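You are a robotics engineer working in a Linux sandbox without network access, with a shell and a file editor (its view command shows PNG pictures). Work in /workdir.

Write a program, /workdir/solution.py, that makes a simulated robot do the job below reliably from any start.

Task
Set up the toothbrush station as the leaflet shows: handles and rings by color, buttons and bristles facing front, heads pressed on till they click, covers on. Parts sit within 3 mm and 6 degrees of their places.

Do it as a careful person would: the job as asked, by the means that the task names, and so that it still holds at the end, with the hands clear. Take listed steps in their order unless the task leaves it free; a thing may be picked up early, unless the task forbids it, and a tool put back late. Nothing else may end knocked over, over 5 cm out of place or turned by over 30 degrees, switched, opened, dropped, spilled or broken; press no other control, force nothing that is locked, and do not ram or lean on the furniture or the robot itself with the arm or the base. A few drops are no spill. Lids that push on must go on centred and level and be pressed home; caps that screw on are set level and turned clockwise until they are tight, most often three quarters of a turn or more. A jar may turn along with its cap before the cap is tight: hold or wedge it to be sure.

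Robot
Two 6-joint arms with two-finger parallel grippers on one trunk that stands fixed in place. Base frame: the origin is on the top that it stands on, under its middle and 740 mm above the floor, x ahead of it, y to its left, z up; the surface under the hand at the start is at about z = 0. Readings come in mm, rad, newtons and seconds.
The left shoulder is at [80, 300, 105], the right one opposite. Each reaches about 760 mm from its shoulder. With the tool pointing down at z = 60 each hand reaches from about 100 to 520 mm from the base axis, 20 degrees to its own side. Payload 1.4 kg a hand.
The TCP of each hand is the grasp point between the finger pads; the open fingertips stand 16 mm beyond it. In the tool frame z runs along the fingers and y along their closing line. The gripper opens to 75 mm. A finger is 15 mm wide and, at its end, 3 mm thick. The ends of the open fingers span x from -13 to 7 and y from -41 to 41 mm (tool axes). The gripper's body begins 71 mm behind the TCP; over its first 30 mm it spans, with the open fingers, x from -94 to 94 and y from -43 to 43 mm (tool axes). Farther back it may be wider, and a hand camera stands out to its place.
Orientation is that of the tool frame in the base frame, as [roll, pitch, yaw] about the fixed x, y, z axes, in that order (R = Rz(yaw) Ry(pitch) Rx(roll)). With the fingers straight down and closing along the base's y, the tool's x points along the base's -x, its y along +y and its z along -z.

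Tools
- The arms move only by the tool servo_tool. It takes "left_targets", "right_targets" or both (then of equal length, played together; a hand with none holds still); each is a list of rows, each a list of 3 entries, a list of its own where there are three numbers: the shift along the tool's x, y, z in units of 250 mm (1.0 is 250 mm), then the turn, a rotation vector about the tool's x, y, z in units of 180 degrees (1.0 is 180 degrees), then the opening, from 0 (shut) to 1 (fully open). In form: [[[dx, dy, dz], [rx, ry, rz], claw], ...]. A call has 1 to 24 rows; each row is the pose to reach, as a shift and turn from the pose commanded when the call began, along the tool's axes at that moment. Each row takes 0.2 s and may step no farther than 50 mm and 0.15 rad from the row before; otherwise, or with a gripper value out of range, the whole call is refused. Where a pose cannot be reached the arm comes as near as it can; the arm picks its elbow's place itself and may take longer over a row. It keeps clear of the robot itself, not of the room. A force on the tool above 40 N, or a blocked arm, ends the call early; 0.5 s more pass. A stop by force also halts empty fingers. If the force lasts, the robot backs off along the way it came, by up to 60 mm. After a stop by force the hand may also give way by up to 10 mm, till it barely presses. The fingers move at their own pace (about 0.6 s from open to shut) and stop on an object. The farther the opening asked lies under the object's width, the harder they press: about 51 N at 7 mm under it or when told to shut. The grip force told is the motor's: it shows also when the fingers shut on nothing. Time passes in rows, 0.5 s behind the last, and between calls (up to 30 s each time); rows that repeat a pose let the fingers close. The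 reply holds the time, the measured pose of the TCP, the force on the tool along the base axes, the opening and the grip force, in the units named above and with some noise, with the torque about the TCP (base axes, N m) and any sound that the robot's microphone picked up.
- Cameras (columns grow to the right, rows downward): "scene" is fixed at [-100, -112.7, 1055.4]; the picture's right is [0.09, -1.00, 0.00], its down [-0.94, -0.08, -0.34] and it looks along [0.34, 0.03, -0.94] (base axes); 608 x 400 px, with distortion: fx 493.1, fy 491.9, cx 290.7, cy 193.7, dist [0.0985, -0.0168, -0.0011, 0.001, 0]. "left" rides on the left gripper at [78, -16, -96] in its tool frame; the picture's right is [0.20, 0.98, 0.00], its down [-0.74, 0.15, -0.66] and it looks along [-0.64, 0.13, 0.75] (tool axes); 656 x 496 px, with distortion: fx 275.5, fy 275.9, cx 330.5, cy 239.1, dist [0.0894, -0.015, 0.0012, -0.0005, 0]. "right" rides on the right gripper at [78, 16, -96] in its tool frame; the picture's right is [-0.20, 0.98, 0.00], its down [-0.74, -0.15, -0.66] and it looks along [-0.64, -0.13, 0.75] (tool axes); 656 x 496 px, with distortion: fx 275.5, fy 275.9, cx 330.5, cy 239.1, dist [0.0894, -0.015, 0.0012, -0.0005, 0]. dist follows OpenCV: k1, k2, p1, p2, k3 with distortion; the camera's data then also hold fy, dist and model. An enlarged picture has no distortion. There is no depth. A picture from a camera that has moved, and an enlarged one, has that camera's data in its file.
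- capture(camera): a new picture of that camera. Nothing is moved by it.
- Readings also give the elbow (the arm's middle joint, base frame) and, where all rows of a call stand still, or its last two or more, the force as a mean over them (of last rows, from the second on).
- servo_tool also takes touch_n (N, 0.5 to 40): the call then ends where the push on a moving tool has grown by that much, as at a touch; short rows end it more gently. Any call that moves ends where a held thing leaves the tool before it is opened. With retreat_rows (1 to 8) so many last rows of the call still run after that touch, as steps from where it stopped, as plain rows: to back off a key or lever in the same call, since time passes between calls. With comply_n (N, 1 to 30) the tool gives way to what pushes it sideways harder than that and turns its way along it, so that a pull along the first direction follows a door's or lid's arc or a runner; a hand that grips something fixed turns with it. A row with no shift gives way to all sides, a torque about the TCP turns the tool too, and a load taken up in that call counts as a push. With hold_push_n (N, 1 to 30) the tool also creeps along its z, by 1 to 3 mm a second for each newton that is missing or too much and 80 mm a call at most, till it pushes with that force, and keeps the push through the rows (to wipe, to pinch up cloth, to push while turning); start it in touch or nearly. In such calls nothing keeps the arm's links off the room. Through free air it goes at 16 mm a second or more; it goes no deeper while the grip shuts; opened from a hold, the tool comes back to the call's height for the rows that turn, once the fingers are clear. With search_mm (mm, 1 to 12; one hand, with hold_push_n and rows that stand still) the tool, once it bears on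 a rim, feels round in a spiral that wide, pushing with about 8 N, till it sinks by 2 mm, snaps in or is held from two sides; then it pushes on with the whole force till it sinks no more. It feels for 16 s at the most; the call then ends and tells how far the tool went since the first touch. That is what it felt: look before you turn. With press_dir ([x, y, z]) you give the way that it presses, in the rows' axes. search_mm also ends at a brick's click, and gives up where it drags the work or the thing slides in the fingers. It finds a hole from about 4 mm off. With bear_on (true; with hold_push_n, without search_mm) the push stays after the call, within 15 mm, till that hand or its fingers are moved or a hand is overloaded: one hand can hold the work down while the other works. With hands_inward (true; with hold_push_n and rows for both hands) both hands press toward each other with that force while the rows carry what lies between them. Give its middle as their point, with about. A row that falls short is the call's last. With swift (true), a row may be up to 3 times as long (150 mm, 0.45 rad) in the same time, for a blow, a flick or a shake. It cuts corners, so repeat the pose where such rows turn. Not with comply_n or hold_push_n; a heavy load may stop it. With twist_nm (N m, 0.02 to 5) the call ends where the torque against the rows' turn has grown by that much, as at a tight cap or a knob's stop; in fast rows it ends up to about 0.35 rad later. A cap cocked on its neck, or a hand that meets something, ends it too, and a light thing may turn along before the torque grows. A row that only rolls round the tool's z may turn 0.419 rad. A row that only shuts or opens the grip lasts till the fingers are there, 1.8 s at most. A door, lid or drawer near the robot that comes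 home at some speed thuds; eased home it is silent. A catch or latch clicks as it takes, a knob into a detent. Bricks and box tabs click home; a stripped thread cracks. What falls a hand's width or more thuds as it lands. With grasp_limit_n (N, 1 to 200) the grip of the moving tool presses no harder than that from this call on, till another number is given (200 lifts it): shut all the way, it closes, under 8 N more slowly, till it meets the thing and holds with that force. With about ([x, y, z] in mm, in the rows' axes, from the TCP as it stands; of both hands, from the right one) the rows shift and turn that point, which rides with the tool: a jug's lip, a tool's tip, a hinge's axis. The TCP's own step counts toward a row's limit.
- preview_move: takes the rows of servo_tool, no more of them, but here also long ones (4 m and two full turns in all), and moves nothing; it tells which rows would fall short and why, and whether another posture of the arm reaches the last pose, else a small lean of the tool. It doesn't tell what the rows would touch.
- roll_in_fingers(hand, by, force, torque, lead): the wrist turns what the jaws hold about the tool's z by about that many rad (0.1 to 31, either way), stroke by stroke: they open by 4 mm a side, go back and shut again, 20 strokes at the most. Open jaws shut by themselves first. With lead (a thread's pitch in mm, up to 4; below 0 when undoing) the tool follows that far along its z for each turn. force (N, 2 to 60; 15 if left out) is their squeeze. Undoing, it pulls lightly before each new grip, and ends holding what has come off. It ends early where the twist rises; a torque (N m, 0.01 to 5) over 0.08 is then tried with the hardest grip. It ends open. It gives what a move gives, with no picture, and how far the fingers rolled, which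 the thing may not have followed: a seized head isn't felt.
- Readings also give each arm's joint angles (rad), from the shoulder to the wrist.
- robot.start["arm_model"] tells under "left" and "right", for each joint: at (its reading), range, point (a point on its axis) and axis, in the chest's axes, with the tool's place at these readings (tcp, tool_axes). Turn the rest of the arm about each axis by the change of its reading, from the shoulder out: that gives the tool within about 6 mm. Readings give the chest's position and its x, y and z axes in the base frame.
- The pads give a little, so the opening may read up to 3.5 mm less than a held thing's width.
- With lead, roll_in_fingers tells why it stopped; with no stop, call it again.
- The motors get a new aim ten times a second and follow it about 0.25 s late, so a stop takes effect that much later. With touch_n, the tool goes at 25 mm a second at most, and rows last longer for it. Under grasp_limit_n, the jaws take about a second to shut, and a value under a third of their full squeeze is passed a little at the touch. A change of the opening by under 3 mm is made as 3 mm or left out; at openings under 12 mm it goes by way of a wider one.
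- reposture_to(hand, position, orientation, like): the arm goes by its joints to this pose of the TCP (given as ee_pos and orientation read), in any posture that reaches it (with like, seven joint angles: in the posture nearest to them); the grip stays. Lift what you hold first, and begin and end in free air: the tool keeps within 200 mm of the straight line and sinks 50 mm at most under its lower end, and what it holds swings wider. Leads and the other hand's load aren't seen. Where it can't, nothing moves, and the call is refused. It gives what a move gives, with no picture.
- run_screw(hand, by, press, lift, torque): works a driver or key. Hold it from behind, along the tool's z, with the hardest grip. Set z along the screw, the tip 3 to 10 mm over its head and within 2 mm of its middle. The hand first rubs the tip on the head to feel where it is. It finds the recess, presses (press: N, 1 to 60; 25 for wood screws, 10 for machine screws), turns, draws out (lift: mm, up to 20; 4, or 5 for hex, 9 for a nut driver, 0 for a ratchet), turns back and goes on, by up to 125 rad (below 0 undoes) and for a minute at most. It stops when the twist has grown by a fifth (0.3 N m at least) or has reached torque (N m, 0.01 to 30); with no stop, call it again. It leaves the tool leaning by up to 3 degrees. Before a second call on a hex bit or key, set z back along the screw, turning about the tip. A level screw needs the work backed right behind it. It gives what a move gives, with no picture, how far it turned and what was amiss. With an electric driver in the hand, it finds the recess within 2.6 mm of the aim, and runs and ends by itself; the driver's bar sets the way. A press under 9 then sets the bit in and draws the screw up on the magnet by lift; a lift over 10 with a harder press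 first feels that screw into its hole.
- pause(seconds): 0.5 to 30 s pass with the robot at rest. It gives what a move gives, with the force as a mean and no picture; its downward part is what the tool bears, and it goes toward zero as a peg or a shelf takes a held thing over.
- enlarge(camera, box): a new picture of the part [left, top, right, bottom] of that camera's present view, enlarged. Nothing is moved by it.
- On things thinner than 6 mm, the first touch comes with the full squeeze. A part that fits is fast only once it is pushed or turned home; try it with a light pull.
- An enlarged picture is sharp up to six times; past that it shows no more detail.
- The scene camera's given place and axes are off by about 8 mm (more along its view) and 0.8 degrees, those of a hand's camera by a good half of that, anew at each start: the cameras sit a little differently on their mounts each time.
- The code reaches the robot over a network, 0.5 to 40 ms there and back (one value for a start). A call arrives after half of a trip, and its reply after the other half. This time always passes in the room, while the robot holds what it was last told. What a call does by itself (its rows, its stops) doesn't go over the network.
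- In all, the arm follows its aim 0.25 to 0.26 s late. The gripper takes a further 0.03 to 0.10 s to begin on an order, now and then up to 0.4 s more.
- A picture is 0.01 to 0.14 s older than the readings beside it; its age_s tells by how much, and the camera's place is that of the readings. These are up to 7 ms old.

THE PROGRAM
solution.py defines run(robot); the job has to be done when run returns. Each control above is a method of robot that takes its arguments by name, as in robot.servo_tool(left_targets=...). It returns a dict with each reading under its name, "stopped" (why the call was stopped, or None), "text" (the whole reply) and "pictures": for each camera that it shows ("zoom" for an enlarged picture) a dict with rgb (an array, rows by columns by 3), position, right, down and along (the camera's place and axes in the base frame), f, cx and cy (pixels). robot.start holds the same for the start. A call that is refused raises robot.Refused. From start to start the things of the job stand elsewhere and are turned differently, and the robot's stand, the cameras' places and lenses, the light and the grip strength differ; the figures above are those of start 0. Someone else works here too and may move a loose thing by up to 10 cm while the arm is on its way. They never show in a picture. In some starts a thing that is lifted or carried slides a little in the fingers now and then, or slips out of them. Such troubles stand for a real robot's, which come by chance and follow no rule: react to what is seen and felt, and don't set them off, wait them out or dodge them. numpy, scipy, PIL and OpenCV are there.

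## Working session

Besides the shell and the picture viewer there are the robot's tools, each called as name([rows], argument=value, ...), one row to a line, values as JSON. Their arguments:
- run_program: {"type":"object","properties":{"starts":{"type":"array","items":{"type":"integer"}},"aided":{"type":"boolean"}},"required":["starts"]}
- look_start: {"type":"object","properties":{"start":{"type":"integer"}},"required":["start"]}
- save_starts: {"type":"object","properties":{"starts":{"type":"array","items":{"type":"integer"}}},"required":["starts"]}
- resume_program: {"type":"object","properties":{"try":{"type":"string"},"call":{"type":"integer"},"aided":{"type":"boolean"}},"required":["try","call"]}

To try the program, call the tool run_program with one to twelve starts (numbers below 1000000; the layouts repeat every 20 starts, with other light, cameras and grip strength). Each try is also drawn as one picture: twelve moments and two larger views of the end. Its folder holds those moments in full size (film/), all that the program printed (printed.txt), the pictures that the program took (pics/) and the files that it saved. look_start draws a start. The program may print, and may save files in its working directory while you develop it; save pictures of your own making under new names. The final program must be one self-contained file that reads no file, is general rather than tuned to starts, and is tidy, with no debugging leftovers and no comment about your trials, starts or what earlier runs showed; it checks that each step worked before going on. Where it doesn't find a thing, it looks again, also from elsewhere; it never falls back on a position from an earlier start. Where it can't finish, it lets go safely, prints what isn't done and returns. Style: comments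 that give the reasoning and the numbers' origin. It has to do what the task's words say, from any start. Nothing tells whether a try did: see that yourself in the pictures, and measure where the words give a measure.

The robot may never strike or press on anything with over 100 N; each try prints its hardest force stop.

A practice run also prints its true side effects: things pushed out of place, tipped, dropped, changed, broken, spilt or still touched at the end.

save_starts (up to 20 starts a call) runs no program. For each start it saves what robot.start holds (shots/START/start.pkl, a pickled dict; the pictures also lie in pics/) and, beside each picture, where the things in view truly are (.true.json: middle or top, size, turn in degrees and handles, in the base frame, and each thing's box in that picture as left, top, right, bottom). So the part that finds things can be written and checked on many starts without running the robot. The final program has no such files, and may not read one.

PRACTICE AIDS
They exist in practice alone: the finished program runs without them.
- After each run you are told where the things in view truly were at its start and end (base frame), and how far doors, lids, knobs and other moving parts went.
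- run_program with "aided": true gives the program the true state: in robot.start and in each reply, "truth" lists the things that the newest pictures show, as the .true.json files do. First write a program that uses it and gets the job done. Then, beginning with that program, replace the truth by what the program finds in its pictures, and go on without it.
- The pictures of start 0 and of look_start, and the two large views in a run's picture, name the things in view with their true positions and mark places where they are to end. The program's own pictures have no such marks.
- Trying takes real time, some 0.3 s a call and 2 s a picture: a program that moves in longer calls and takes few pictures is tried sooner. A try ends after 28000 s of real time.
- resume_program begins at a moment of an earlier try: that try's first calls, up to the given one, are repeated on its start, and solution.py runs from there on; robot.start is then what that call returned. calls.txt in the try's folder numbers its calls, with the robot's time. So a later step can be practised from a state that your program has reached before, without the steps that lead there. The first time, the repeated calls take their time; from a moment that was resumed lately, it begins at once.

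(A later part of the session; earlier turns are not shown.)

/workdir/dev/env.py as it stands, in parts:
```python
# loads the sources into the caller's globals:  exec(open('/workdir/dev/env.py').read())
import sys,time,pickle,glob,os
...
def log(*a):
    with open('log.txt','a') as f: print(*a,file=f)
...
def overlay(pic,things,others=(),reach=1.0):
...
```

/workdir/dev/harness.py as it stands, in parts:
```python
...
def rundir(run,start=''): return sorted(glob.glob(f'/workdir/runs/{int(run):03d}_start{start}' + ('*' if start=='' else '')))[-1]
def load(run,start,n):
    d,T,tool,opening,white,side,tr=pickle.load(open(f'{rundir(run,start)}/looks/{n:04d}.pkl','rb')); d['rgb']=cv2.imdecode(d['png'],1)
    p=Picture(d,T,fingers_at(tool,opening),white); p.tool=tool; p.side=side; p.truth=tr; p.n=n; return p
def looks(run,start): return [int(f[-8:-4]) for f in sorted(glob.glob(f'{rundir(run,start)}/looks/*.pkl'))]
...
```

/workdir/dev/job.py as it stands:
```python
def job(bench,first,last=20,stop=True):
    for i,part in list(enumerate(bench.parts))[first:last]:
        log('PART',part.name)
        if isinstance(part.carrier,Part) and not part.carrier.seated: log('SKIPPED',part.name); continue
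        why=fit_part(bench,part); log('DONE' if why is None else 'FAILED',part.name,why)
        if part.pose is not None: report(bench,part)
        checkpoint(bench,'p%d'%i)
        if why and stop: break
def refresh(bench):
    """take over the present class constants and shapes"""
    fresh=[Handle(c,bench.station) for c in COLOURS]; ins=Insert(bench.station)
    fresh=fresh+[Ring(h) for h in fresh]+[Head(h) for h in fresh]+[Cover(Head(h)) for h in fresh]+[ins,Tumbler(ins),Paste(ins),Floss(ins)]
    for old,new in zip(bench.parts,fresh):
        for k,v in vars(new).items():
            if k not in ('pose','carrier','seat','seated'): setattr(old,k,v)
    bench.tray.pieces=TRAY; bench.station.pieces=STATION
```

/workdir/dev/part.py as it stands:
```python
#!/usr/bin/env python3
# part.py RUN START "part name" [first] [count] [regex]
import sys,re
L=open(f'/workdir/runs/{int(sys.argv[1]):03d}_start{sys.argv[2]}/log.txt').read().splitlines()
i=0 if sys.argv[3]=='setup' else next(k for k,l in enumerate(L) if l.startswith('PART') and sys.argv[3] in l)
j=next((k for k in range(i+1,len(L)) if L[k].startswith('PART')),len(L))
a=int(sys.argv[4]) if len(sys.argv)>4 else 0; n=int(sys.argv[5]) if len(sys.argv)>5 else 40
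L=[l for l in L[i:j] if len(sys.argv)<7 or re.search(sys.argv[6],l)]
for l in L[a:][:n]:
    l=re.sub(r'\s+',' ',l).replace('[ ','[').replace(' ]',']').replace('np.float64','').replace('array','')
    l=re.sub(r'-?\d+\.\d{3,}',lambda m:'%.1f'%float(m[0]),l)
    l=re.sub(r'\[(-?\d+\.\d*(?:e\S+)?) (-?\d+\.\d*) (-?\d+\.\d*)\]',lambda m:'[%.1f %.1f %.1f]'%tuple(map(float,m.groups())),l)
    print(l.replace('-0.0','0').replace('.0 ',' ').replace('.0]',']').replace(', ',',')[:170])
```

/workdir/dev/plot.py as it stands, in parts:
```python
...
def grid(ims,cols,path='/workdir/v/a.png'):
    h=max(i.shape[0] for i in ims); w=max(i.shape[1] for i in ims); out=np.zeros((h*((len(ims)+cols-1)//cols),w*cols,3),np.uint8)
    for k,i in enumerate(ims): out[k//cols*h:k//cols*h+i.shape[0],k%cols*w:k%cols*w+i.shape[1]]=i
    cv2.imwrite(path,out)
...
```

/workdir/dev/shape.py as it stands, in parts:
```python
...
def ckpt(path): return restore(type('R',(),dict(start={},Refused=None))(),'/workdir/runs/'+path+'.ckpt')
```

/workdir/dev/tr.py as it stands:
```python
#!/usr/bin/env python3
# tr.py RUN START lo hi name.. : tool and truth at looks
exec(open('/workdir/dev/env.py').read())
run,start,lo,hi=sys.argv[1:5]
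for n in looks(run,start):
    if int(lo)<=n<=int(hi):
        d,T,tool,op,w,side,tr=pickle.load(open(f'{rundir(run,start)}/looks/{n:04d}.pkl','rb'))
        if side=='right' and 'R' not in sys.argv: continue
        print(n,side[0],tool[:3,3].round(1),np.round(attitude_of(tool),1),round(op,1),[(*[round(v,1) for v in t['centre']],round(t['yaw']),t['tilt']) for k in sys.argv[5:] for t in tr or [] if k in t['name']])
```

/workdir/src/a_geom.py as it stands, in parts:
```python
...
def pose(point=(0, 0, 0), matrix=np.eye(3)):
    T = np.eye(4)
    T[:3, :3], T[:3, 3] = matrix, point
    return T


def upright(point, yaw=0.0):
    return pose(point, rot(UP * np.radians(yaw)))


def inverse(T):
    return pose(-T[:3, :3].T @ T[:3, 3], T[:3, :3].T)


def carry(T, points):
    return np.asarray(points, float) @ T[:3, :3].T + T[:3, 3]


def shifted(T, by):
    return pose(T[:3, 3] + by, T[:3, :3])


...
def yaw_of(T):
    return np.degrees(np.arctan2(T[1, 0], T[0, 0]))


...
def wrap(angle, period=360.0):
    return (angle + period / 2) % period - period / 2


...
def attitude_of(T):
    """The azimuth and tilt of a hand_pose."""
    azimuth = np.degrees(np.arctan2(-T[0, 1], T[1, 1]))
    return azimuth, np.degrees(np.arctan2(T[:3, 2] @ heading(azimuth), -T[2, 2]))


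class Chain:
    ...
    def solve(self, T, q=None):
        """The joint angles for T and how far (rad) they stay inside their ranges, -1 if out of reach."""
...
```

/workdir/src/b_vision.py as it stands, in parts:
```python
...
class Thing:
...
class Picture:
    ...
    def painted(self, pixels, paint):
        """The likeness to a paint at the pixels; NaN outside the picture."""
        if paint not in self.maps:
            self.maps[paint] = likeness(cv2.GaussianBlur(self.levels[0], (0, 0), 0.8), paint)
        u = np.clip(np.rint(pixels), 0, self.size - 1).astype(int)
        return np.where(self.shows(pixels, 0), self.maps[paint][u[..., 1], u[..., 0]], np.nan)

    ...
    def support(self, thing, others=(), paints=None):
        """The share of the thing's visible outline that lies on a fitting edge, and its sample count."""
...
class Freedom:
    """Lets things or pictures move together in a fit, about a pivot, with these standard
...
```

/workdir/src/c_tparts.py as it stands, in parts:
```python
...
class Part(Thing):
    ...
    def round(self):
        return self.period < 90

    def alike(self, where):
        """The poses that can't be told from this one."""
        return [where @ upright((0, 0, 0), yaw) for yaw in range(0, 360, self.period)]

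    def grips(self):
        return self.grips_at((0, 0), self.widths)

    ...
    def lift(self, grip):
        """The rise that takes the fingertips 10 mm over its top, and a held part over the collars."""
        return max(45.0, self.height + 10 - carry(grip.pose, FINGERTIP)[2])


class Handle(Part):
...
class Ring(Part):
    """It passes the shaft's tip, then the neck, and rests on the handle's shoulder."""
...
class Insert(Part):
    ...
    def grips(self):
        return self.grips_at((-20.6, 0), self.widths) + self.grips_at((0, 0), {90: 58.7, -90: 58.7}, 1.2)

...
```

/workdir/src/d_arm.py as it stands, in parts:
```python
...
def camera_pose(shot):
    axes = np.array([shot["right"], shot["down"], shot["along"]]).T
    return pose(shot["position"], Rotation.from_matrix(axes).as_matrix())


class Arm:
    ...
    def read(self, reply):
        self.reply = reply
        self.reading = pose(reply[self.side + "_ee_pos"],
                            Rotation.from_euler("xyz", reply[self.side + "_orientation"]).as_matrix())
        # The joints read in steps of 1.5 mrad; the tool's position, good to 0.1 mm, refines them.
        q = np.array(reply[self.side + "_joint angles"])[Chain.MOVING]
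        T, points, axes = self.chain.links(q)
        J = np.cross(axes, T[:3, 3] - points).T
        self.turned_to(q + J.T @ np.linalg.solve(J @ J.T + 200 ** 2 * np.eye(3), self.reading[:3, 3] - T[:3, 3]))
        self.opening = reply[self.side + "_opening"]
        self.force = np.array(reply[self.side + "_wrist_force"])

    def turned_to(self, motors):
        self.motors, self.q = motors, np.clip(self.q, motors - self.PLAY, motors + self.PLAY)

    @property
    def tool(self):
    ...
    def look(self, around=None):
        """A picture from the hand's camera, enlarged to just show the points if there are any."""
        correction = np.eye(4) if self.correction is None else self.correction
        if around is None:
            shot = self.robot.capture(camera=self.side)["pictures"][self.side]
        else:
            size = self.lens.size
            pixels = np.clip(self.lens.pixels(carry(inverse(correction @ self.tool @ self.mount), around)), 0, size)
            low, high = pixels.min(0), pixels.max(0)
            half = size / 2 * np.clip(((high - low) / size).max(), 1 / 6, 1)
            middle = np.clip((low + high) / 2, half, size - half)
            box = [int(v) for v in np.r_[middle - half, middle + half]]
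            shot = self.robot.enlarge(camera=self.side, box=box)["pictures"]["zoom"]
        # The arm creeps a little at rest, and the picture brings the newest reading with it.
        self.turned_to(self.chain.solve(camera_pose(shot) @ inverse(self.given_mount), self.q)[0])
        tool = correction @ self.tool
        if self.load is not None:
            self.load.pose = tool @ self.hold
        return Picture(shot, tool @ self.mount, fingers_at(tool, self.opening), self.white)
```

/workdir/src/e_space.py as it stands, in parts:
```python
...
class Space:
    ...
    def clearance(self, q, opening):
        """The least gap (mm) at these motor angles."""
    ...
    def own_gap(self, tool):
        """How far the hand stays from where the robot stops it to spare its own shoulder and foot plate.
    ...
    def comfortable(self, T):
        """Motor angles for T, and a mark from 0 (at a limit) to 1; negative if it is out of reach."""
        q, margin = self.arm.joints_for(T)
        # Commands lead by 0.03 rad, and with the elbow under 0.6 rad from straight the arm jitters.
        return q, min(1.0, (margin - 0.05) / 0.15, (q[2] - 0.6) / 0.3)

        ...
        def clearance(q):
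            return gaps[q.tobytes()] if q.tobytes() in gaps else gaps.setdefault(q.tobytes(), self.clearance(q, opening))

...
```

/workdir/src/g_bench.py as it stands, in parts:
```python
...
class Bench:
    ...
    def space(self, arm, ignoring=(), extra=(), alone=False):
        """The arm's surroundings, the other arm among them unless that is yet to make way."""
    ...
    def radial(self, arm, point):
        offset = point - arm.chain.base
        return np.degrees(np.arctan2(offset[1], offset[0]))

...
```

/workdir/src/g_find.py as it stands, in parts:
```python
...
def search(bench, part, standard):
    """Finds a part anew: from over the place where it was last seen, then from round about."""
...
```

```bash
cd /workdir; python3 - <<'E'
import re,glob
import numpy as np
for s in (1,2,3,4,5,6,7,9,10,11,13):
    L=open(f'/workdir/runs/028_start{s}/log.txt').read().splitlines()
    out=[];prev='';part=''
    for i,l in enumerate(L):
        if l.startswith('PART'): part=l[5:]
        if l.startswith('  measure') and prev.startswith('  watch'):
            m=re.search(r'moved \[([^\]]*)\]',l); v=np.array(m[1].split(),float)
            if np.linalg.norm(v)>2.2: out.append((part,v.tolist(),l.split()[-1]))
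        if l.startswith('  examine') and prev.startswith('  gripped'):
            m=re.search(r'moved \[([^\]]*)\] \[([^\]]*)\]',l); v=np.array(m[1].split(),float); w=np.array(m[2].split(),float)
            if np.linalg.norm(v)>4 or np.abs(w).max()>5: out.append(('G',part,v.round(1).tolist(),w.round().tolist(),l.split()[-3],l.split()[-1]))
        prev=l
    print(s,out[:8])
E
```

```text
1 [('G', 'head of the green brush', [3.2, 0.4, -3.2], [-0.0, -1.0, -1.0], '0.81', '477'), ('head of the orange brush', [1.4, -0.3, -1.7], '511')]
2 [('G', 'blue ring', [1.1, 0.4, 2.6], [-2.0, -6.0, 0.0], '0.54', '292'), ('blue ring', [-2.8, 0.5, 0.1], '296')]
3 [('G', 'cover of the blue brush', [2.8, -0.3, -4.1], [-1.0, -6.0, -0.0], '0.85', '582'), ('cover of the orange brush', [-1.1, 0.7, 2.2], '696')]
4 [('blue handle', [1.5, -0.1, -2.4], '93'), ('pink handle', [1.2, -0.1, -2.1], '146'), ('green handle', [1.5, -0.1, -2.5], '179')]
5 [('G', 'blue ring', [-1.3, 0.8, -0.4], [-2.0, 6.0, 0.0], '0.35', '553')]
6 [('G', 'green ring', [-2.8, 1.0, 1.4], [0.0, 7.0, -1.0], '0.63', '419')]
7 [('G', 'green ring', [0.4, 2.0, -0.7], [-1.0, 7.0, -2.0], '0.67', '321'), ('G', 'head of the blue brush', [-1.0, 0.2, -0.7], [0.0, 7.0, 1.0], '0.79', '404'), ('G', 'cover of the pink brush', [2.7, 0.1, -3.4], [-1.0, -3.0, -1.0], '0.86', '597'), ('floss', [-1.1, 0.5, 1.9], '949')]
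9 [('green handle', [1.1, -0.2, -2.0], '165'), ('pink ring', [1.4, -0.3, -1.9], '295'), ('G', 'green ring', [-1.1, 2.1, 1.0], [-1.0, 7.0, -1.0], '0.76', '334'), ('green ring', [1.8, -0.2, -1.9], '338')]
10 [('G', 'green ring', [-1.3, 1.0, -0.9], [-1.0, 8.0, -1.0], '0.56', '943'), ('cover of the blue brush', [-1.2, 0.7, 2.2], '1856')]
11 [('orange handle', [3.1, 1.2, 0.4], '224'), ('G', 'blue ring', [0.7, 1.8, -1.0], [-1.0, 6.0, -2.0], '0.77', '309'), ('floss', [-1.8, 0.3, 2.6], '1738')]
13 [('head of the blue brush', [-2.2, 0.1, 1.7], '530'), ('head of the orange brush', [-1.9, -0.0, 1.7], '646')]
```

```bash
cd /workdir; python3 - <<'E'
import re
s=open('src/a_geom.py').read()
s=s.replace('''def inverse(T):
    return pose(-T[:3, :3].T @ T[:3, 3], T[:3, :3].T)
''','''def inverse(T):
    return np.linalg.inv(T)
''')
open('src/a_geom.py','w').write(s)
s=open('src/d_arm.py').read()
s=s.replace('''        # The arm creeps a little at rest, and the picture brings the newest reading with it.
        self.turned_to(self.chain.solve(camera_pose(shot) @ inverse(self.given_mount), self.q)[0])
''','')
s=s.replace('''        self.turned_to(q + J.T @ np.linalg.solve(J @ J.T + 200 ** 2 * np.eye(3), self.reading[:3, 3] - T[:3, 3]))
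''','''        self.motors = q + J.T @ np.linalg.solve(J @ J.T + 200 ** 2 * np.eye(3), self.reading[:3, 3] - T[:3, 3])
        self.q = np.clip(self.q, self.motors - self.PLAY, self.motors + self.PLAY)
''')
s=s.replace('''    def turned_to(self, motors):
        self.motors, self.q = motors, np.clip(self.q, motors - self.PLAY, motors + self.PLAY)

''','')
open('src/d_arm.py','w').write(s)
E
python3 dev/part.py 28 3 "blue ring" 0 22; python3 dev/part.py 28 2 "blue ring" 0 14
```

```text
PART blue ring
 plan 3.61 ((90.0),(30.0)) ((-89.2),(30.1))
 examine blue ring [284.9 220.2 1.8] -77.6 0.1 moved [-6.4 0.9 -0.6] [0 0 0.2] 0.37 True 226
 TROUBLE the blue ring isn't where it was 226
 scan blue ring [284.49 224.13] 1 (([288.7 ,222.83,2.03]),-103) 229
 plan 3.55 ((90.0),(30.0)) ((-89.2),(30.1))
 examine blue ring [285.6 217.6 1.6] -88.5 0.3 moved [-5.9 -0.4 -0.5] [0 0 0] 0.38 True 232
 TROUBLE the blue ring isn't where it was 232
 scan blue ring [284.7 222.83] 0.99 (([288.76,222.82,2.]),-99) 235
 plan 3.63 ((90.0),(30.0)) ((-89.2),(30.1))
 examine blue ring [285.8 220.6 1.2] -83.9 0.3 moved [-5.8 2.6 -0.8] [0 0 -0.2] 0.55 True 238
 TROUBLE the blue ring isn't where it was 238
 scan blue ring [284.19 222.68] 0.98 (([288.87,222.76,1.92]),-99) 241
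 plan 3.63 ((90.0),(30.0)) ((-89.2),(30.1))
 examine blue ring [285.3 219.9 1.4] -84.7 0 moved [-6.3 2 -0.6] [0 -0.1 -0.6] 0.49 True 244
 TROUBLE the blue ring isn't where it was 244
 scan blue ring [284.37 223.87] 0.98 (([288.75,222.92,2.]),-99) 247
 plan 3.62 ((90.0),(30.0)) ((-89.2),(30.1))
 examine blue ring [284.7 220.1 1.6] -83.7 0 moved [-6.9 2 -0.4] [0 -0.1 0.3] 0.46 True 250
 TROUBLE the blue ring isn't where it was 250
 scan blue ring [285.82 223.97] 0.98 (([288.96,222.75,1.96]),-98) 253
 plan 3.63 ((90.0),(30.0)) ((-89.2),(30.1))
PART blue ring
 plan 2.85 ((90.0),(38.0)) ((-76.4),(38.5))
 examine blue ring [274.1 127.2 1] -139.6 0.2 moved [1.9 -0.8 -0.8] [0.1 -0.2 -0.8] 0.93 False 284
 examine blue ring [272.9 126 0.4] -139.2 0.4 moved [-2.3 0.9 -0.5] [0.1 -0.1 0.4] 0.74 True 286
 gripped 19.6 [-0.8 0.9 -0.6] ((-49.7),(37.9))
 examine blue ring [277.8 121.8 43.4] -138.1 7 moved [1.1 0.4 2.5] [-1.8 -6.1 0.3] 0.54 True 292
 post 371 (1.9,([294.7 ,-305.89,179.07]),((33.9),(20.0)))
 watch [1.6 -0.3 4.9] 0.92 294
 measure [-1.5 -0.4 53.7] [-10.1 0.5 1.4] moved [-2.8 0.5 0.1] [-0.3 0.7 -2.7] [0 0 0] [0.9 2.9 -3.6] [[0.58,0.24],[0.92,0.95]] 296
 measure [-1.7 0.7 31.9] [-0.4 0.1 -1.1] moved [0 -0.1 -0.2] [-0.6 -0.1 0.4] [0 0 0] [-0.2 -0.3 -0.3] [[0.63,0.23],[0.91,0.96]] 302
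 measure [0.5 0.5 32.1] [-0.6 -0.8 -1.2] moved [0 -0.1 -0.3] [0.6 0.3 -0.5] [0 0 0] [0.5 -0.3 -0.3] [[0.5,0.26],[0.9,0.95]] 307
 thread 27.3 [0.8 23.7] [0 1.3 -0.6]
 measure [-1 6.5 22.8] [3.5 2.1 -0.7] moved [-0.1 0.1 0.1] [0.6 -0.9 1] [0 0 0] [2 -0.8 0.2] [[0.73,0.21],[0.79,0.16]] 314
 measure [-0.9 6.5 22.8] [2.8 2.2 -1.2] moved [0.1 -0.1 -0.1] [0.1 -1.2 -0.3] [0 0 0] [2 -0.9 0.6] [[0.69,0.17],[0.8,0.11]] 320
```

```bash
cd /workdir; cat dev/plot.py; python3 - <<'E'
exec(open('/workdir/dev/env.py').read())
from plot import *
ims=[]
for s,n in ((3,225),(3,226),(3,229),(2,286),(2,292),(2,296)):
    p=load(28,s,n); im=cv2.resize(overlay(p,[]),(480,363),interpolation=cv2.INTER_AREA)[::-1,::-1].copy(); cv2.putText(im,f'{s}:{n}',(5,20),0,.6,(0,255,255),2); ims.append(im)
grid(ims,3)
E
```

```text
import numpy as np, cv2
def panel(series,title='',size=(480,300),dots=True):
    W,H=size; im=np.full((H,W,3),255,np.uint8)
    xs=np.concatenate([s[0] for s in series]); ys=np.concatenate([s[1] for s in series])
    x0,x1,y0,y1=xs.min(),xs.max(),ys.min(),ys.max(); x1+=1e-9;y1+=1e-9
    f=lambda x,y:(int(40+(x-x0)/(x1-x0)*(W-50)),int(H-20-(y-y0)/(y1-y0)*(H-40)))
    for t in np.linspace(0,1,5):
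        y=y0+t*(y1-y0); cv2.line(im,f(x0,y),f(x1,y),(220,)*3); cv2.putText(im,'%.1f'%y,(0,f(x0,y)[1]),0,.35,(0,0,0))
        x=x0+t*(x1-x0); cv2.line(im,f(x,y0),f(x,y1),(220,)*3); cv2.putText(im,'%.1f'%x,(f(x,y0)[0]-15,H-5),0,.35,(0,0,0))
    for s,c in zip(series,[(200,0,0),(0,0,220),(0,150,0),(0,150,200),(150,0,150),(0,0,0)]):
        P=[f(x,y) for x,y in zip(*s)]
        for a,b in zip(P,P[1:]): cv2.line(im,a,b,c,1,16)
        if dots:
            for a in P: cv2.circle(im,a,2,c,-1)
    cv2.putText(im,title,(50,14),0,.45,(0,0,0)); return im
def grid(ims,cols,path='/workdir/v/a.png'):
    h=max(i.shape[0] for i in ims); w=max(i.shape[1] for i in ims); out=np.zeros((h*((len(ims)+cols-1)//cols),w*cols,3),np.uint8)
    for k,i in enumerate(ims): out[k//cols*h:k//cols*h+i.shape[0],k%cols*w:k%cols*w+i.shape[1]]=i
    cv2.imwrite(path,out)
def rows(*rs,path='/workdir/v/a.png'):
    out=[]
    for r in rs:
        h=max(i.shape[0] for i in r); out.append(np.hstack([cv2.copyMakeBorder(i,0,h-i.shape[0],0,2,0) for i in r]))
    w=max(i.shape[1] for i in out); cv2.imwrite(path,np.vstack([cv2.copyMakeBorder(i,0,2,0,w-i.shape[1],0) for i in out]))
```

View /workdir/v/a.png

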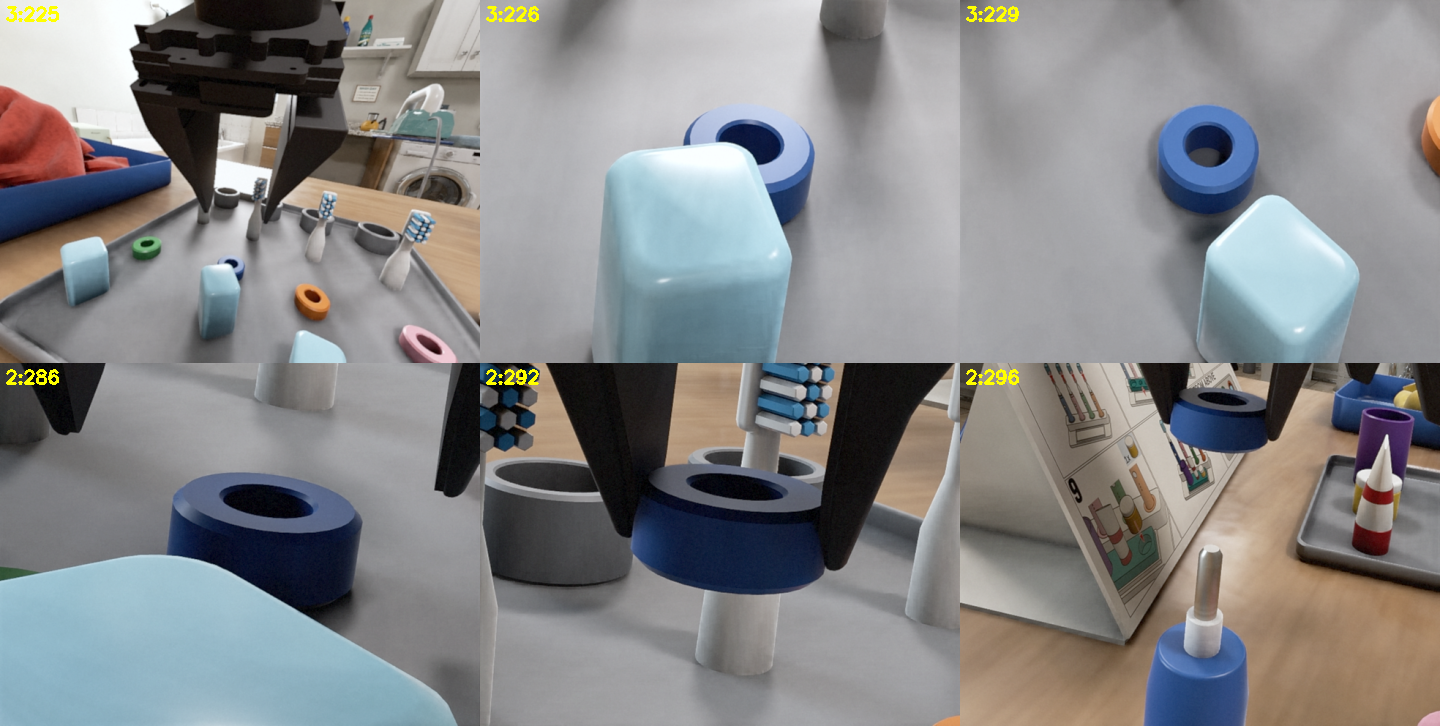

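```bash
cd /workdir; cat > dev/t.py <<'E'
exec(open('/workdir/dev/env.py').read())
import re
for s in (1,2,3,5,6,7,9,10,11,13):
    L=open(f'/workdir/runs/028_start{s}/log.txt').read().splitlines(); out=[]
    for a,l in zip(L,L[1:]):
        if a.startswith('  gripped') and l.startswith('  examine') and ' ring' in l:
            n=int(l.split()[-1]); name=l.split()[1]
            lean=re.search(r'\] +(\S+) (\S+) moved',l)[2]
            d,T,tool,op,w,side,tr=pickle.load(open(f'{rundir(28,s)}/looks/{n:04d}.pkl','rb'))
            t=[t['tilt'] for t in tr if t['name']==name+' name ring']
            out.append(f"{name[0]}{n}: op{op:.1f} tilt{attitude_of(tool)[1]:.0f} {lean}/{t} s{l.split()[-3]}")
    print(s,' | '.join(out[:5]))
E
python3 dev/t.py; python3 dev/tr.py 28 2 284 330 "blue name" "blue brush"
```

```text
1 b252: op19.5 tilt31 0.9/[0] s0.96 | p298: op20.5 tilt30 0.7/[0] s0.99 | g331: op20.5 tilt30 2.6/[1] s0.62 | o368: op19.5 tilt30 0.7/[0] s0.97
2 b292: op19.6 tilt39 7.0/[1] s0.54
3 p273: op20.3 tilt30 0.1/[0] s0.96 | g338: op20.5 tilt30 1.1/[0] s0.89 | o374: op20.2 tilt30 0.3/[0] s0.92
5 b314: op20.3 tilt31 1.5/[0] s0.86 | b553: op20.3 tilt34 6.1/[0] s0.35 | p584: op19.2 tilt26 1.3/[1] s0.97 | p811: op19.6 tilt30 0.4/[0] s0.98 | p840: op19.6 tilt29 0.6/[0] s0.99
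6 b263: op20.3 tilt30 1.8/[0] s0.77 | p381: op20.4 tilt31 0.5/[1] s0.96 | g419: op20.6 tilt30 6.3/[1] s0.63
7 b236: op19.7 tilt26 0.6/[0] s0.96 | p278: op20.3 tilt30 0.7/[0] s0.82 | g321: op20.3 tilt30 6.1/[1] s0.67 | o365: op20.0 tilt30 0.7/[0] s0.96
9 b234: op19.5 tilt30 0.7/[0] s0.99 | p291: op19.5 tilt34 1.6/[0] s0.85 | g334: op20.1 tilt31 7.0/[0] s0.76 | o374: op20.1 tilt30 0.8/[1] s0.97
10 b269: op19.9 tilt30 0.5/[1] s0.93 | b496: op19.9 tilt30 1.3/[0] s0.74 | p633: op19.9 tilt30 0.3/[0] s0.9 | g943: op20.7 tilt30 7.9/[1] s0.56 | o984: op20.3 tilt30 0.4/[0] s0.9
11 b309: op19.4 tilt34 5.3/[0] s0.77 | p358: op20.2 tilt18 1.0/[1] s0.98 | g392: op20.2 tilt30 1.3/[0] s0.91 | o460: op19.4 tilt30 1.4/[0] s0.45
13 b278: op20.3 tilt30 1.8/[0] s0.92 | p325: op20.0 tilt31 1.4/[1] s0.98 | g370: op19.9 tilt26 1.2/[1] s0.92 | o432: op20.2 tilt25 1.3/[0] s0.84
284 l [270.  131.7  71.4] [-48.8  39.5] 40.0 [(279.0, 122.0, 9.0, -88, 0), (322.0, -149.0, 82.0, 179, 0)]
286 l [269.8 132.7  31.3] [-49.6  37.7] 40.0 [(279.0, 122.0, 9.0, -88, 0), (322.0, -149.0, 82.0, 179, 0)]
292 l [269.9 130.   63.7] [-49.7  38.6] 19.6 [(279.0, 123.0, 53.0, -88, 1), (322.0, -149.0, 82.0, 179, 0)]
296 l [ 315.6 -134.9  200. ] [-76.2  37.6] 19.6 [(320.0, -142.0, 187.0, -114, 2), (322.0, -149.0, 82.0, 179, 0)]
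302 l [ 315.1 -133.9  176.3] [-77.9  47.7] 19.6 [(321.0, -143.0, 163.0, -117, 9), (322.0, -149.0, 82.0, 179, 0)]
307 l [ 314.  -134.4  175.9] [-77.7  47.8] 19.6 [(319.0, -143.0, 163.0, -117, 9), (322.0, -149.0, 82.0, 179, 0)]
314 l [ 318.6 -141.4  166.7] [-76.9  50.9] 19.6 [(324.0, -152.0, 155.0, -116, 13), (324.0, -153.0, 82.0, 179, 4)]
320 l [ 322.1 -144.1  166.6] [-77.   49.6] 19.6 [(327.0, -154.0, 155.0, -116, 11), (325.0, -153.0, 82.0, 179, 5)]
326 l [ 318.  -136.4  154.5] [-76.3  45.9] 19.6 [(322.0, -146.0, 142.0, -114, 6), (321.0, -148.0, 82.0, 179, 1)]
```

```bash
cd /workdir; cat > dev/t.py <<'E'
exec(open('/workdir/dev/env.py').read())
from plot import *
import re
ims=[]
for s,n in ((9,334),(7,321),(10,943),(2,292),(11,460),(5,553)):
    L=[l for l in open(f'/workdir/runs/028_start{s}/log.txt').read().splitlines()]
    i=next(i for i,l in enumerate(L) if l.startswith('  examine') and l.endswith(' %d'%n))
    name=L[i].split()[1]; v=np.array(re.search(r'\[([^\]]*)\]',L[i])[1].split(),float)
    p=load(28,s,n); ring=Ring(Handle(name,None))
    seen=Thing(ring.pieces,upright(v))
    fit([(p,seen)],[Freedom(seen,(3,3,3),.3)],(4,2.5,1.5,.8,.6))
    print(s,n,(seen.pose[:3,3]-v),p.support(seen), carry(inverse(p.tool),seen.pose[:3,3]))
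    ims.append(cv2.resize(overlay(p,[seen]),(520,393),interpolation=cv2.INTER_AREA)[::-1,::-1].copy())
grid(ims,3)
E
python3 dev/t.py
```

```text
9 334 [1.42 0.08 0.26] (0.7628288360153069, 178) [ 6.43 -0.03 19.37]
7 321 [ 2.46  2.22 -1.91] (0.23524161122304835, 201) [ 5.12  1.7  20.99]
10 943 [ 8.52  1.23 -3.72] (0.4244873157294303, 204) [-0.11  0.97 26.12]
2 292 [ 3.87 -3.51 -2.25] (0.6100348192828667, 174) [ 1.1   1.34 27.98]
11 460 [ 5.92  1.77 -1.47] (0.28803100075866184, 185) [ 1.84  0.74 24.53]
5 553 [ 1.99  1.57 -2.45] (0.2777854241802853, 190) [ 6.51 -0.98 21.08]
```

View /workdir/v/a.png

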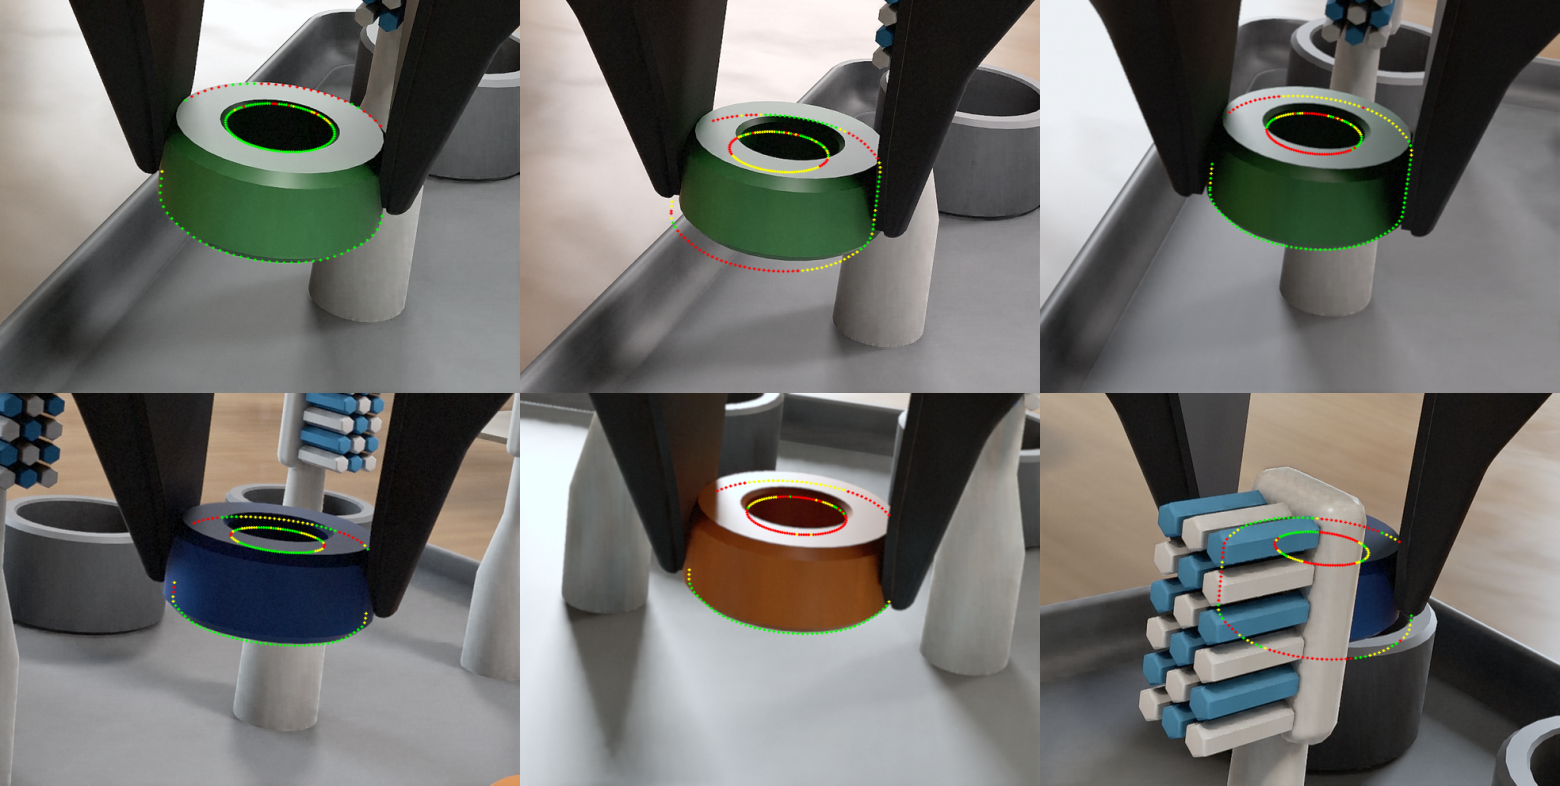

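```bash
cd /workdir; cat > dev/t.py <<'E'
exec(open('/workdir/dev/env.py').read())
for ck,idx in (('028_start1/p14',15),('028_start7/p14',15),('028_start13/p13',14)):
    b=ckpt(ck); part=b.parts[idx]
    print(ck,[(c.pose[:2,3].round(),round(yaw_of(c.pose))) for c in b.covers if not c.seated], b.tray.pose[:2,3])
    for arm in b.arms:
        sp=b.space(arm,[part],alone=True)
        for grip in part.grips():
            az,tilt=attitude_of(grip.pose)
            if round(tilt) not in (-10,2,14,26,34): continue
            for al in part.alike(part.pose):
                T=al@grip.pose; off=wrap(attitude_of(T)[0]-b.radial(arm,T[:3,3]))
                if abs(off)>125: continue
                r=[]
                for U in (T,shifted(T,part.lift(grip)*UP)):
                    q,m=sp.comfortable(U); r+=[round(m,1),round(sp.clearance(q,grip.width+18)),round(sp.own_gap(U))]
                if arm is b.left and min(r[0],r[3])>-2: print(' ',arm.side,round(off),round(tilt),r,end=';')
        print()
E
python3 dev/t.py
```

```text
028_start1/p14 [(array([227., 283.]), 11)] [414.41 186.65]
  left 104 -10 [1.0, -37, 22, 1.0, -27, 22];  left -71 -10 [1.0, -2, 49, 1.0, 23, 49];  left 105 2 [1.0, -17, 22, 1.0, -4, 22];  left -72 2 [1.0, -16, 43, 1.0, 2, 43];  left 106 14 [1.0, -2, 23, 1.0, 15, 23];  left -73 14 [1.0, -40, 38, 1.0, -15, 38];  left 107 26 [np.float64(-0.4), -1, 25, np.float64(-0.4), 25, 26];  left -75 26 [1.0, -39, 32, 1.0, -32, 33];  left 108 34 [np.float64(-1.5), -1, 28, np.float64(-1.5), 25, 29];  left -75 34 [1.0, -49, 29, 1.0, -39, 30];  left 16 -10 [1.0, 4, 45, 1.0, 16, 70];  left 16 2 [1.0, 4, 20, 1.0, 21, 44];  left 16 14 [1.0, 3, -1, 1.0, 23, 19];  left 17 26 [1.0, -7, -11, 1.0, 2, -2];  left 17 34 [1.0, -10, -14, 1.0, -8, -12];

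028_start7/p14 [(array([209., 305.]), -79)] [396.01 200.04]
  left 8 -10 [1.0, 2, 23, 1.0, 5, 52];  left 8 2 [1.0, 0, -4, 1.0, 9, 25];  left 9 14 [1.0, -24, -28, 1.0, 2, -2];  left 9 26 [1.0, -35, -39, 1.0, -22, -26];  left 9 34 [1.0, -37, -41, 1.0, -34, -38];  left 96 -10 [1.0, -50, 10, 1.0, -28, 10];  left -78 -10 [1.0, -2, 25, 1.0, 20, 25];  left 97 2 [1.0, -33, 9, 1.0, -12, 9];  left -80 2 [1.0, -22, 20, 1.0, 3, 20];  left 98 14 [1.0, -12, 8, 1.0, 5, 8];  left -81 14 [1.0, -47, 16, 1.0, -18, 16];  left 100 26 [np.float64(-0.1), 1, 8, np.float64(-0.1), 13, 9];  left -82 26 [1.0, -52, 12, 1.0, -43, 13];  left 101 34 [np.float64(-1.4), 2, 9, np.float64(-1.4), 14, 10];  left -83 34 [1.0, -58, 10, 1.0, -52, 11];

028_start13/p13 [(array([180., 259.]), -93), (array([179., 259.]), -92)] [364.25 281.69]
  left 16 -10 [1.0, 9, 10, 1.0, 25, 34];  left 16 2 [1.0, -8, -12, 1.0, 23, 19];  left 16 14 [1.0, -22, -26, 1.0, 3, -1];  left 17 26 [1.0, -22, -26, 1.0, -13, -17];  left 17 34 [1.0, -20, -24, 1.0, -18, -22];  left 103 -10 [1.0, -15, -19, 1.0, -15, -19];  left -70 -10 [1.0, 1, 8, 1.0, 12, 8];  left 105 2 [1.0, -16, -20, 1.0, -15, -19];  left -72 2 [1.0, 2, 2, 1.0, 6, 2];  left 106 14 [1.0, -15, -19, np.float64(0.6), -15, -19];  left -73 14 [1.0, 0, -4, 1.0, 0, -4];  left 108 26 [np.float64(-1.0), -13, -17, np.float64(-1.0), -12, -16];  left -75 26 [1.0, -6, -10, np.float64(0.9), -5, -9];  left -76 34 [1.0, -10, -14, np.float64(0.4), -8, -12];
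```

```bash
cd /workdir; python3 dev/part.py 28 13 "cover of the pink" 0 12;  python3 dev/part.py 28 13 "cover of the green" 0 12; python3 dev/part.py 28 13 "cover of the orange" 0 16; python3 dev/part.py 28 13 "drip" 0 6; sed -n '775,778p;784,786p' runs/028_start13/calls.txt | cut -c1-300; python3 dev/part.py 28 13 setup 0 60 'cover|station|head'
```

```text
PART cover of the pink brush
 plan 2.21 ((90.0),(30.0)) ((-93.4),(29.9))
 examine cover of the pink brush [178.4 194.4 3.7] -91 0.1 moved [-2.4 0.7 0.1] [0.2 0 -0.4] 0.44 True 729
 TROUBLE the cover of the pink brush isn't where it was 729
 scan cover of the pink brush [165.97 172.51] 0.56 (([160.59,184.61,2.88]),-90) 732
 scan cover of the pink brush [171.97 204.51] 1 (([186.9 ,196.58,3.71]),-92) 733
 plan 2.16 ((90.0),(30.0)) ((-93.4),(29.9))
 examine cover of the pink brush [190.2 194.7 3.7] -90.9 0.9 moved [3.3 -1.9 0] [0.7 0 1.1] 1 False 736
 examine cover of the pink brush [190.1 194.4 3.8] -91.3 1.2 moved [-0.1 -0.2 0.1] [0.4 0.2 -0.4] 0.97 False 738
 gripped 19 [-0.3 0.1 -0.7] ((-1.5),(29.9))
 examine cover of the pink brush [190 194.3 47.5] -91.4 0.9 moved [0.1 1 -0.4] [-0.1 0.4 -0.4] 0.96 False 742
 post 680 (2.0,([196.54,-49.21,287.2]),((41.0),(44.0)))
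PART cover of the green brush
 restage left cover of the green brush 4.4 ((90.0),(-6.0)) [325 273.2 4] -120.0
 examine cover of the green brush [182.4 253.7 4.7] -92.5 0.7 moved [0 0 0] [0 0 0] 0.22 True 770
 TROUBLE the cover of the green brush isn't where it was 770
 scan cover of the green brush [199.56 392.59] 0.31 (([210.45,396.18,4.6]),5) 773
 scan cover of the green brush [181.56 314.59] 0.82 (([188.57,317.03,3.66]),-91) 774
 restage left cover of the green brush 2.8 ((180.0),(2.0)) [325 339.2 4] -90.0
 STOP call 776 left out of reach [185.8 305.4 82.9] [0.3 -1.2 0]
 TROUBLE the left arm was stopped on its way: out of reach 776
 restage left cover of the green brush 2.8 ((180.0),(2.0)) [325 339.2 4] -90.0
 examine cover of the green brush [181.6 312.3 3.3] -90.3 1.4 moved [-6.9 -4.8 -0.3] [-0.1 1.2 0.7] 1 False 779
 TROUBLE the cover of the green brush can't be reached from this side 779
PART cover of the orange brush
 restage left cover of the orange brush 4.7 ((90.0),(-10.0)) [325 273.2 4] -120.0
 examine cover of the orange brush [189.1 247.9 5] -90.7 0.1 moved [7 -5.8 0.3] [0 0 0.9] 0.15 True 782
 TROUBLE the cover of the orange brush isn't where it was 782
 STOP call 784 left out of reach [178.2 258.8 108] [0.3 -0.7 0.7]
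 TROUBLE the left arm was stopped on its way: out of reach 784
 scan cover of the orange brush [203.35 394.58] 0.3 (([212.2 ,396.39,4.41]),3) 787
 scan cover of the orange brush [335.35 210.58] 0.47 (([347.39,195.61,5.28]),-177) 788
 scan cover of the orange brush [163.35 174.58] 0.37 (([159.72,183.12,3.53]),-93) 789
 scan cover of the orange brush [343.35 262.58] 0.42 (([347.66,252.25,4.12]),-152) 790
 scan cover of the orange brush [349.35 200.58] 0.46 (([353.74,195.79,4.67]),-166) 793
 scan cover of the orange brush [203.35 302.58] 0.15 (([192.48,307.48,3.61]),-86) 794
 scan cover of the orange brush [163.35 178.58] 0.38 (([166.3 ,187.6 ,3.67]),180) 795
 scan cover of the orange brush [21.35 162.58] 0.31 (([18.36,157.64,4.22]),145) 796
 scan cover of the orange brush [329.35 250.58] 0.41 (([340.13,253.34,4.86]),-9) 800
 scan cover of the orange brush [155.35 302.58] 0.23 (([160.14,300.18,3.91]),12) 801
PART drip insert
 scan drip insert [178.21 -368.99] 0.97 (([179.22,-371.37,1.17]),-84) 819
 TROUBLE the drip insert can't be gripped where it stands 819
 TROUBLE the drip insert can't be gripped where it stands 819
 TROUBLE the drip insert can't be gripped where it stands 819
 TROUBLE the drip insert can't be gripped where it stands 819
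775 891.0 s servo_tool
776 891.7 s reposture_to
777 894.7 s servo_tool
778 894.7 s capture
784 905.9 s reposture_to
785 907.4 s servo_tool
786 907.4 s capture
station [204.5 -36.5 0] -78.8 goal [215 70 0]
station [225.5 76 0] 178.8 goal [215 70 0]
station [221.3 72.4 0] 179.4 goal [215 70 0]
 scan cover of the blue brush [326.39 171.25] 0.24 (([343.93,170.52,5.19]),-153) 91
 scan cover of the blue brush [334.39 395.25] 0.33 (([353.27,400.39,5.6]),-69) 92
 scan cover of the blue brush [330.39 251.25] 0.39 (([344.62,253. ,5.13]),-163) 93
 scan cover of the blue brush [340.39 321.25] 0.33 (([346.64,316.05,4.35]),-166) 94
 scan cover of the pink brush [170.39 211.25] 1 (([177.97,198.51,3.57]),-91) 95
 scan cover of the green brush [276.39 173.25] 0.21 (([279.49,182.69,4.11]),-124) 96
 scan cover of the green brush [228.39 401.25] 0.31 (([220.92,391.91,3.31]),-92) 97
 scan cover of the green brush [192.39 255.25] 0.96 (([179.56,258.59,4.73]),-93) 98
 scan cover of the orange brush [192.39 175.25] 0.35 (([189.87,171.46,4.15]),-90) 99
 scan cover of the orange brush [160.39 401.25] 0.57 (([161. ,393.85,4.02]),89) 100
 scan cover of the orange brush [318.39 205.25] 0.28 (([327.91,196.69,5.01]),-113) 101
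 scan cover of the orange brush [164.39 261.25] 0.99 (([179.35,258.58,4.69]),-92) 102
 scan head of the blue brush [295.91 375.6] 0.64 (([297.83,375.02,2.73]),-102) 103
 scan head of the pink brush [287.75 194.55] 0.81 (([290.13,197. ,4.03]),-89) 104
 scan head of the green brush [292.35 313.96] 0.85 (([294.43,314.9 ,4.26]),-90) 105
 scan head of the orange brush [255.49 192.08] 0.18 (([252.62,189.95,3.97]),-121) 106
 scan head of the orange brush [285.94 212.97] 0.21 (([278.77,212.56,3.67]),-134) 107
 scan head of the orange brush [206.89 193.27] 0.11 (([208.55,196.29,4.]),-104) 108
 scan head of the orange brush [292.29 254.15] 0.82 (([292.33,256.02,4.16]),-93) 109
 scan cover of the blue brush [242.39 401.25] 0.33 (([240.32,394.43,3.99]),-90) 112
 scan cover of the blue brush [350.39 175.25] 0.45 (([343.88,187.61,3.25]),-90) 113
 scan cover of the blue brush [338.39 363.25] 0.2 (([326.01,367.34,3.49]),-71) 114
 scan cover of the blue brush [284.39 175.25] 0.17 (([287.61,162.57,4.46]),-109) 115
 scan cover of the blue brush [328.39 363.25] 0.22 (([315.44,365.86,3.42]),-75) 118
 scan cover of the blue brush [278.39 173.25] 0.22 (([289.89,172.23,4.98]),-90) 119
 scan cover of the blue brush [226.39 401.25] 0.29 (([211.48,390.08,3.38]),-90) 120
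 scan cover of the blue brush [368.39 225.25] 0.55 (([351.31,226.71,2.99]),-6) 121
 scan cover of the blue brush [196.39 257.25] 1 (([185.45,258.98,4.09]),-91) 124
```

```bash
cd /workdir; cat > dev/t.py <<'E'
exec(open('/workdir/dev/env.py').read())
from plot import *
ims=[]
for s,n in ((13,90),(13,111),(13,786)):
    p=load(28,s,n); print(p.white)
    ims.append(cv2.resize(overlay(p,[]),(520,393),interpolation=cv2.INTER_AREA)[::-1,::-1].copy())
for s,n in ((13,90),(13,111),(13,786)):
    p=load(28,s,n); p.painted(np.zeros((1,2)),'sky')
    ims.append(cv2.resize(cv2.cvtColor((p.maps['sky']*255).astype(np.uint8),cv2.COLOR_GRAY2BGR),(520,393))[::-1,::-1].copy())
grid(ims,3)
E
python3 dev/t.py
```

```text
Traceback (most recent call last):
  File "/workdir/dev/t.py", line 5, in <module>
    p=load(28,s,n); print(p.white)
                          ^^^^^^^
AttributeError: 'Picture' object has no attribute 'white'
```

```bash
cd /workdir; sed -i 's/p.tool=tool; p.side=side/p.tool=tool; p.white=white; p.side=side/' dev/harness.py; python3 dev/t.py
```

```text
[0.97 1.   1.03]
[0.97 1.   1.03]
[0.97 1.   1.03]
```

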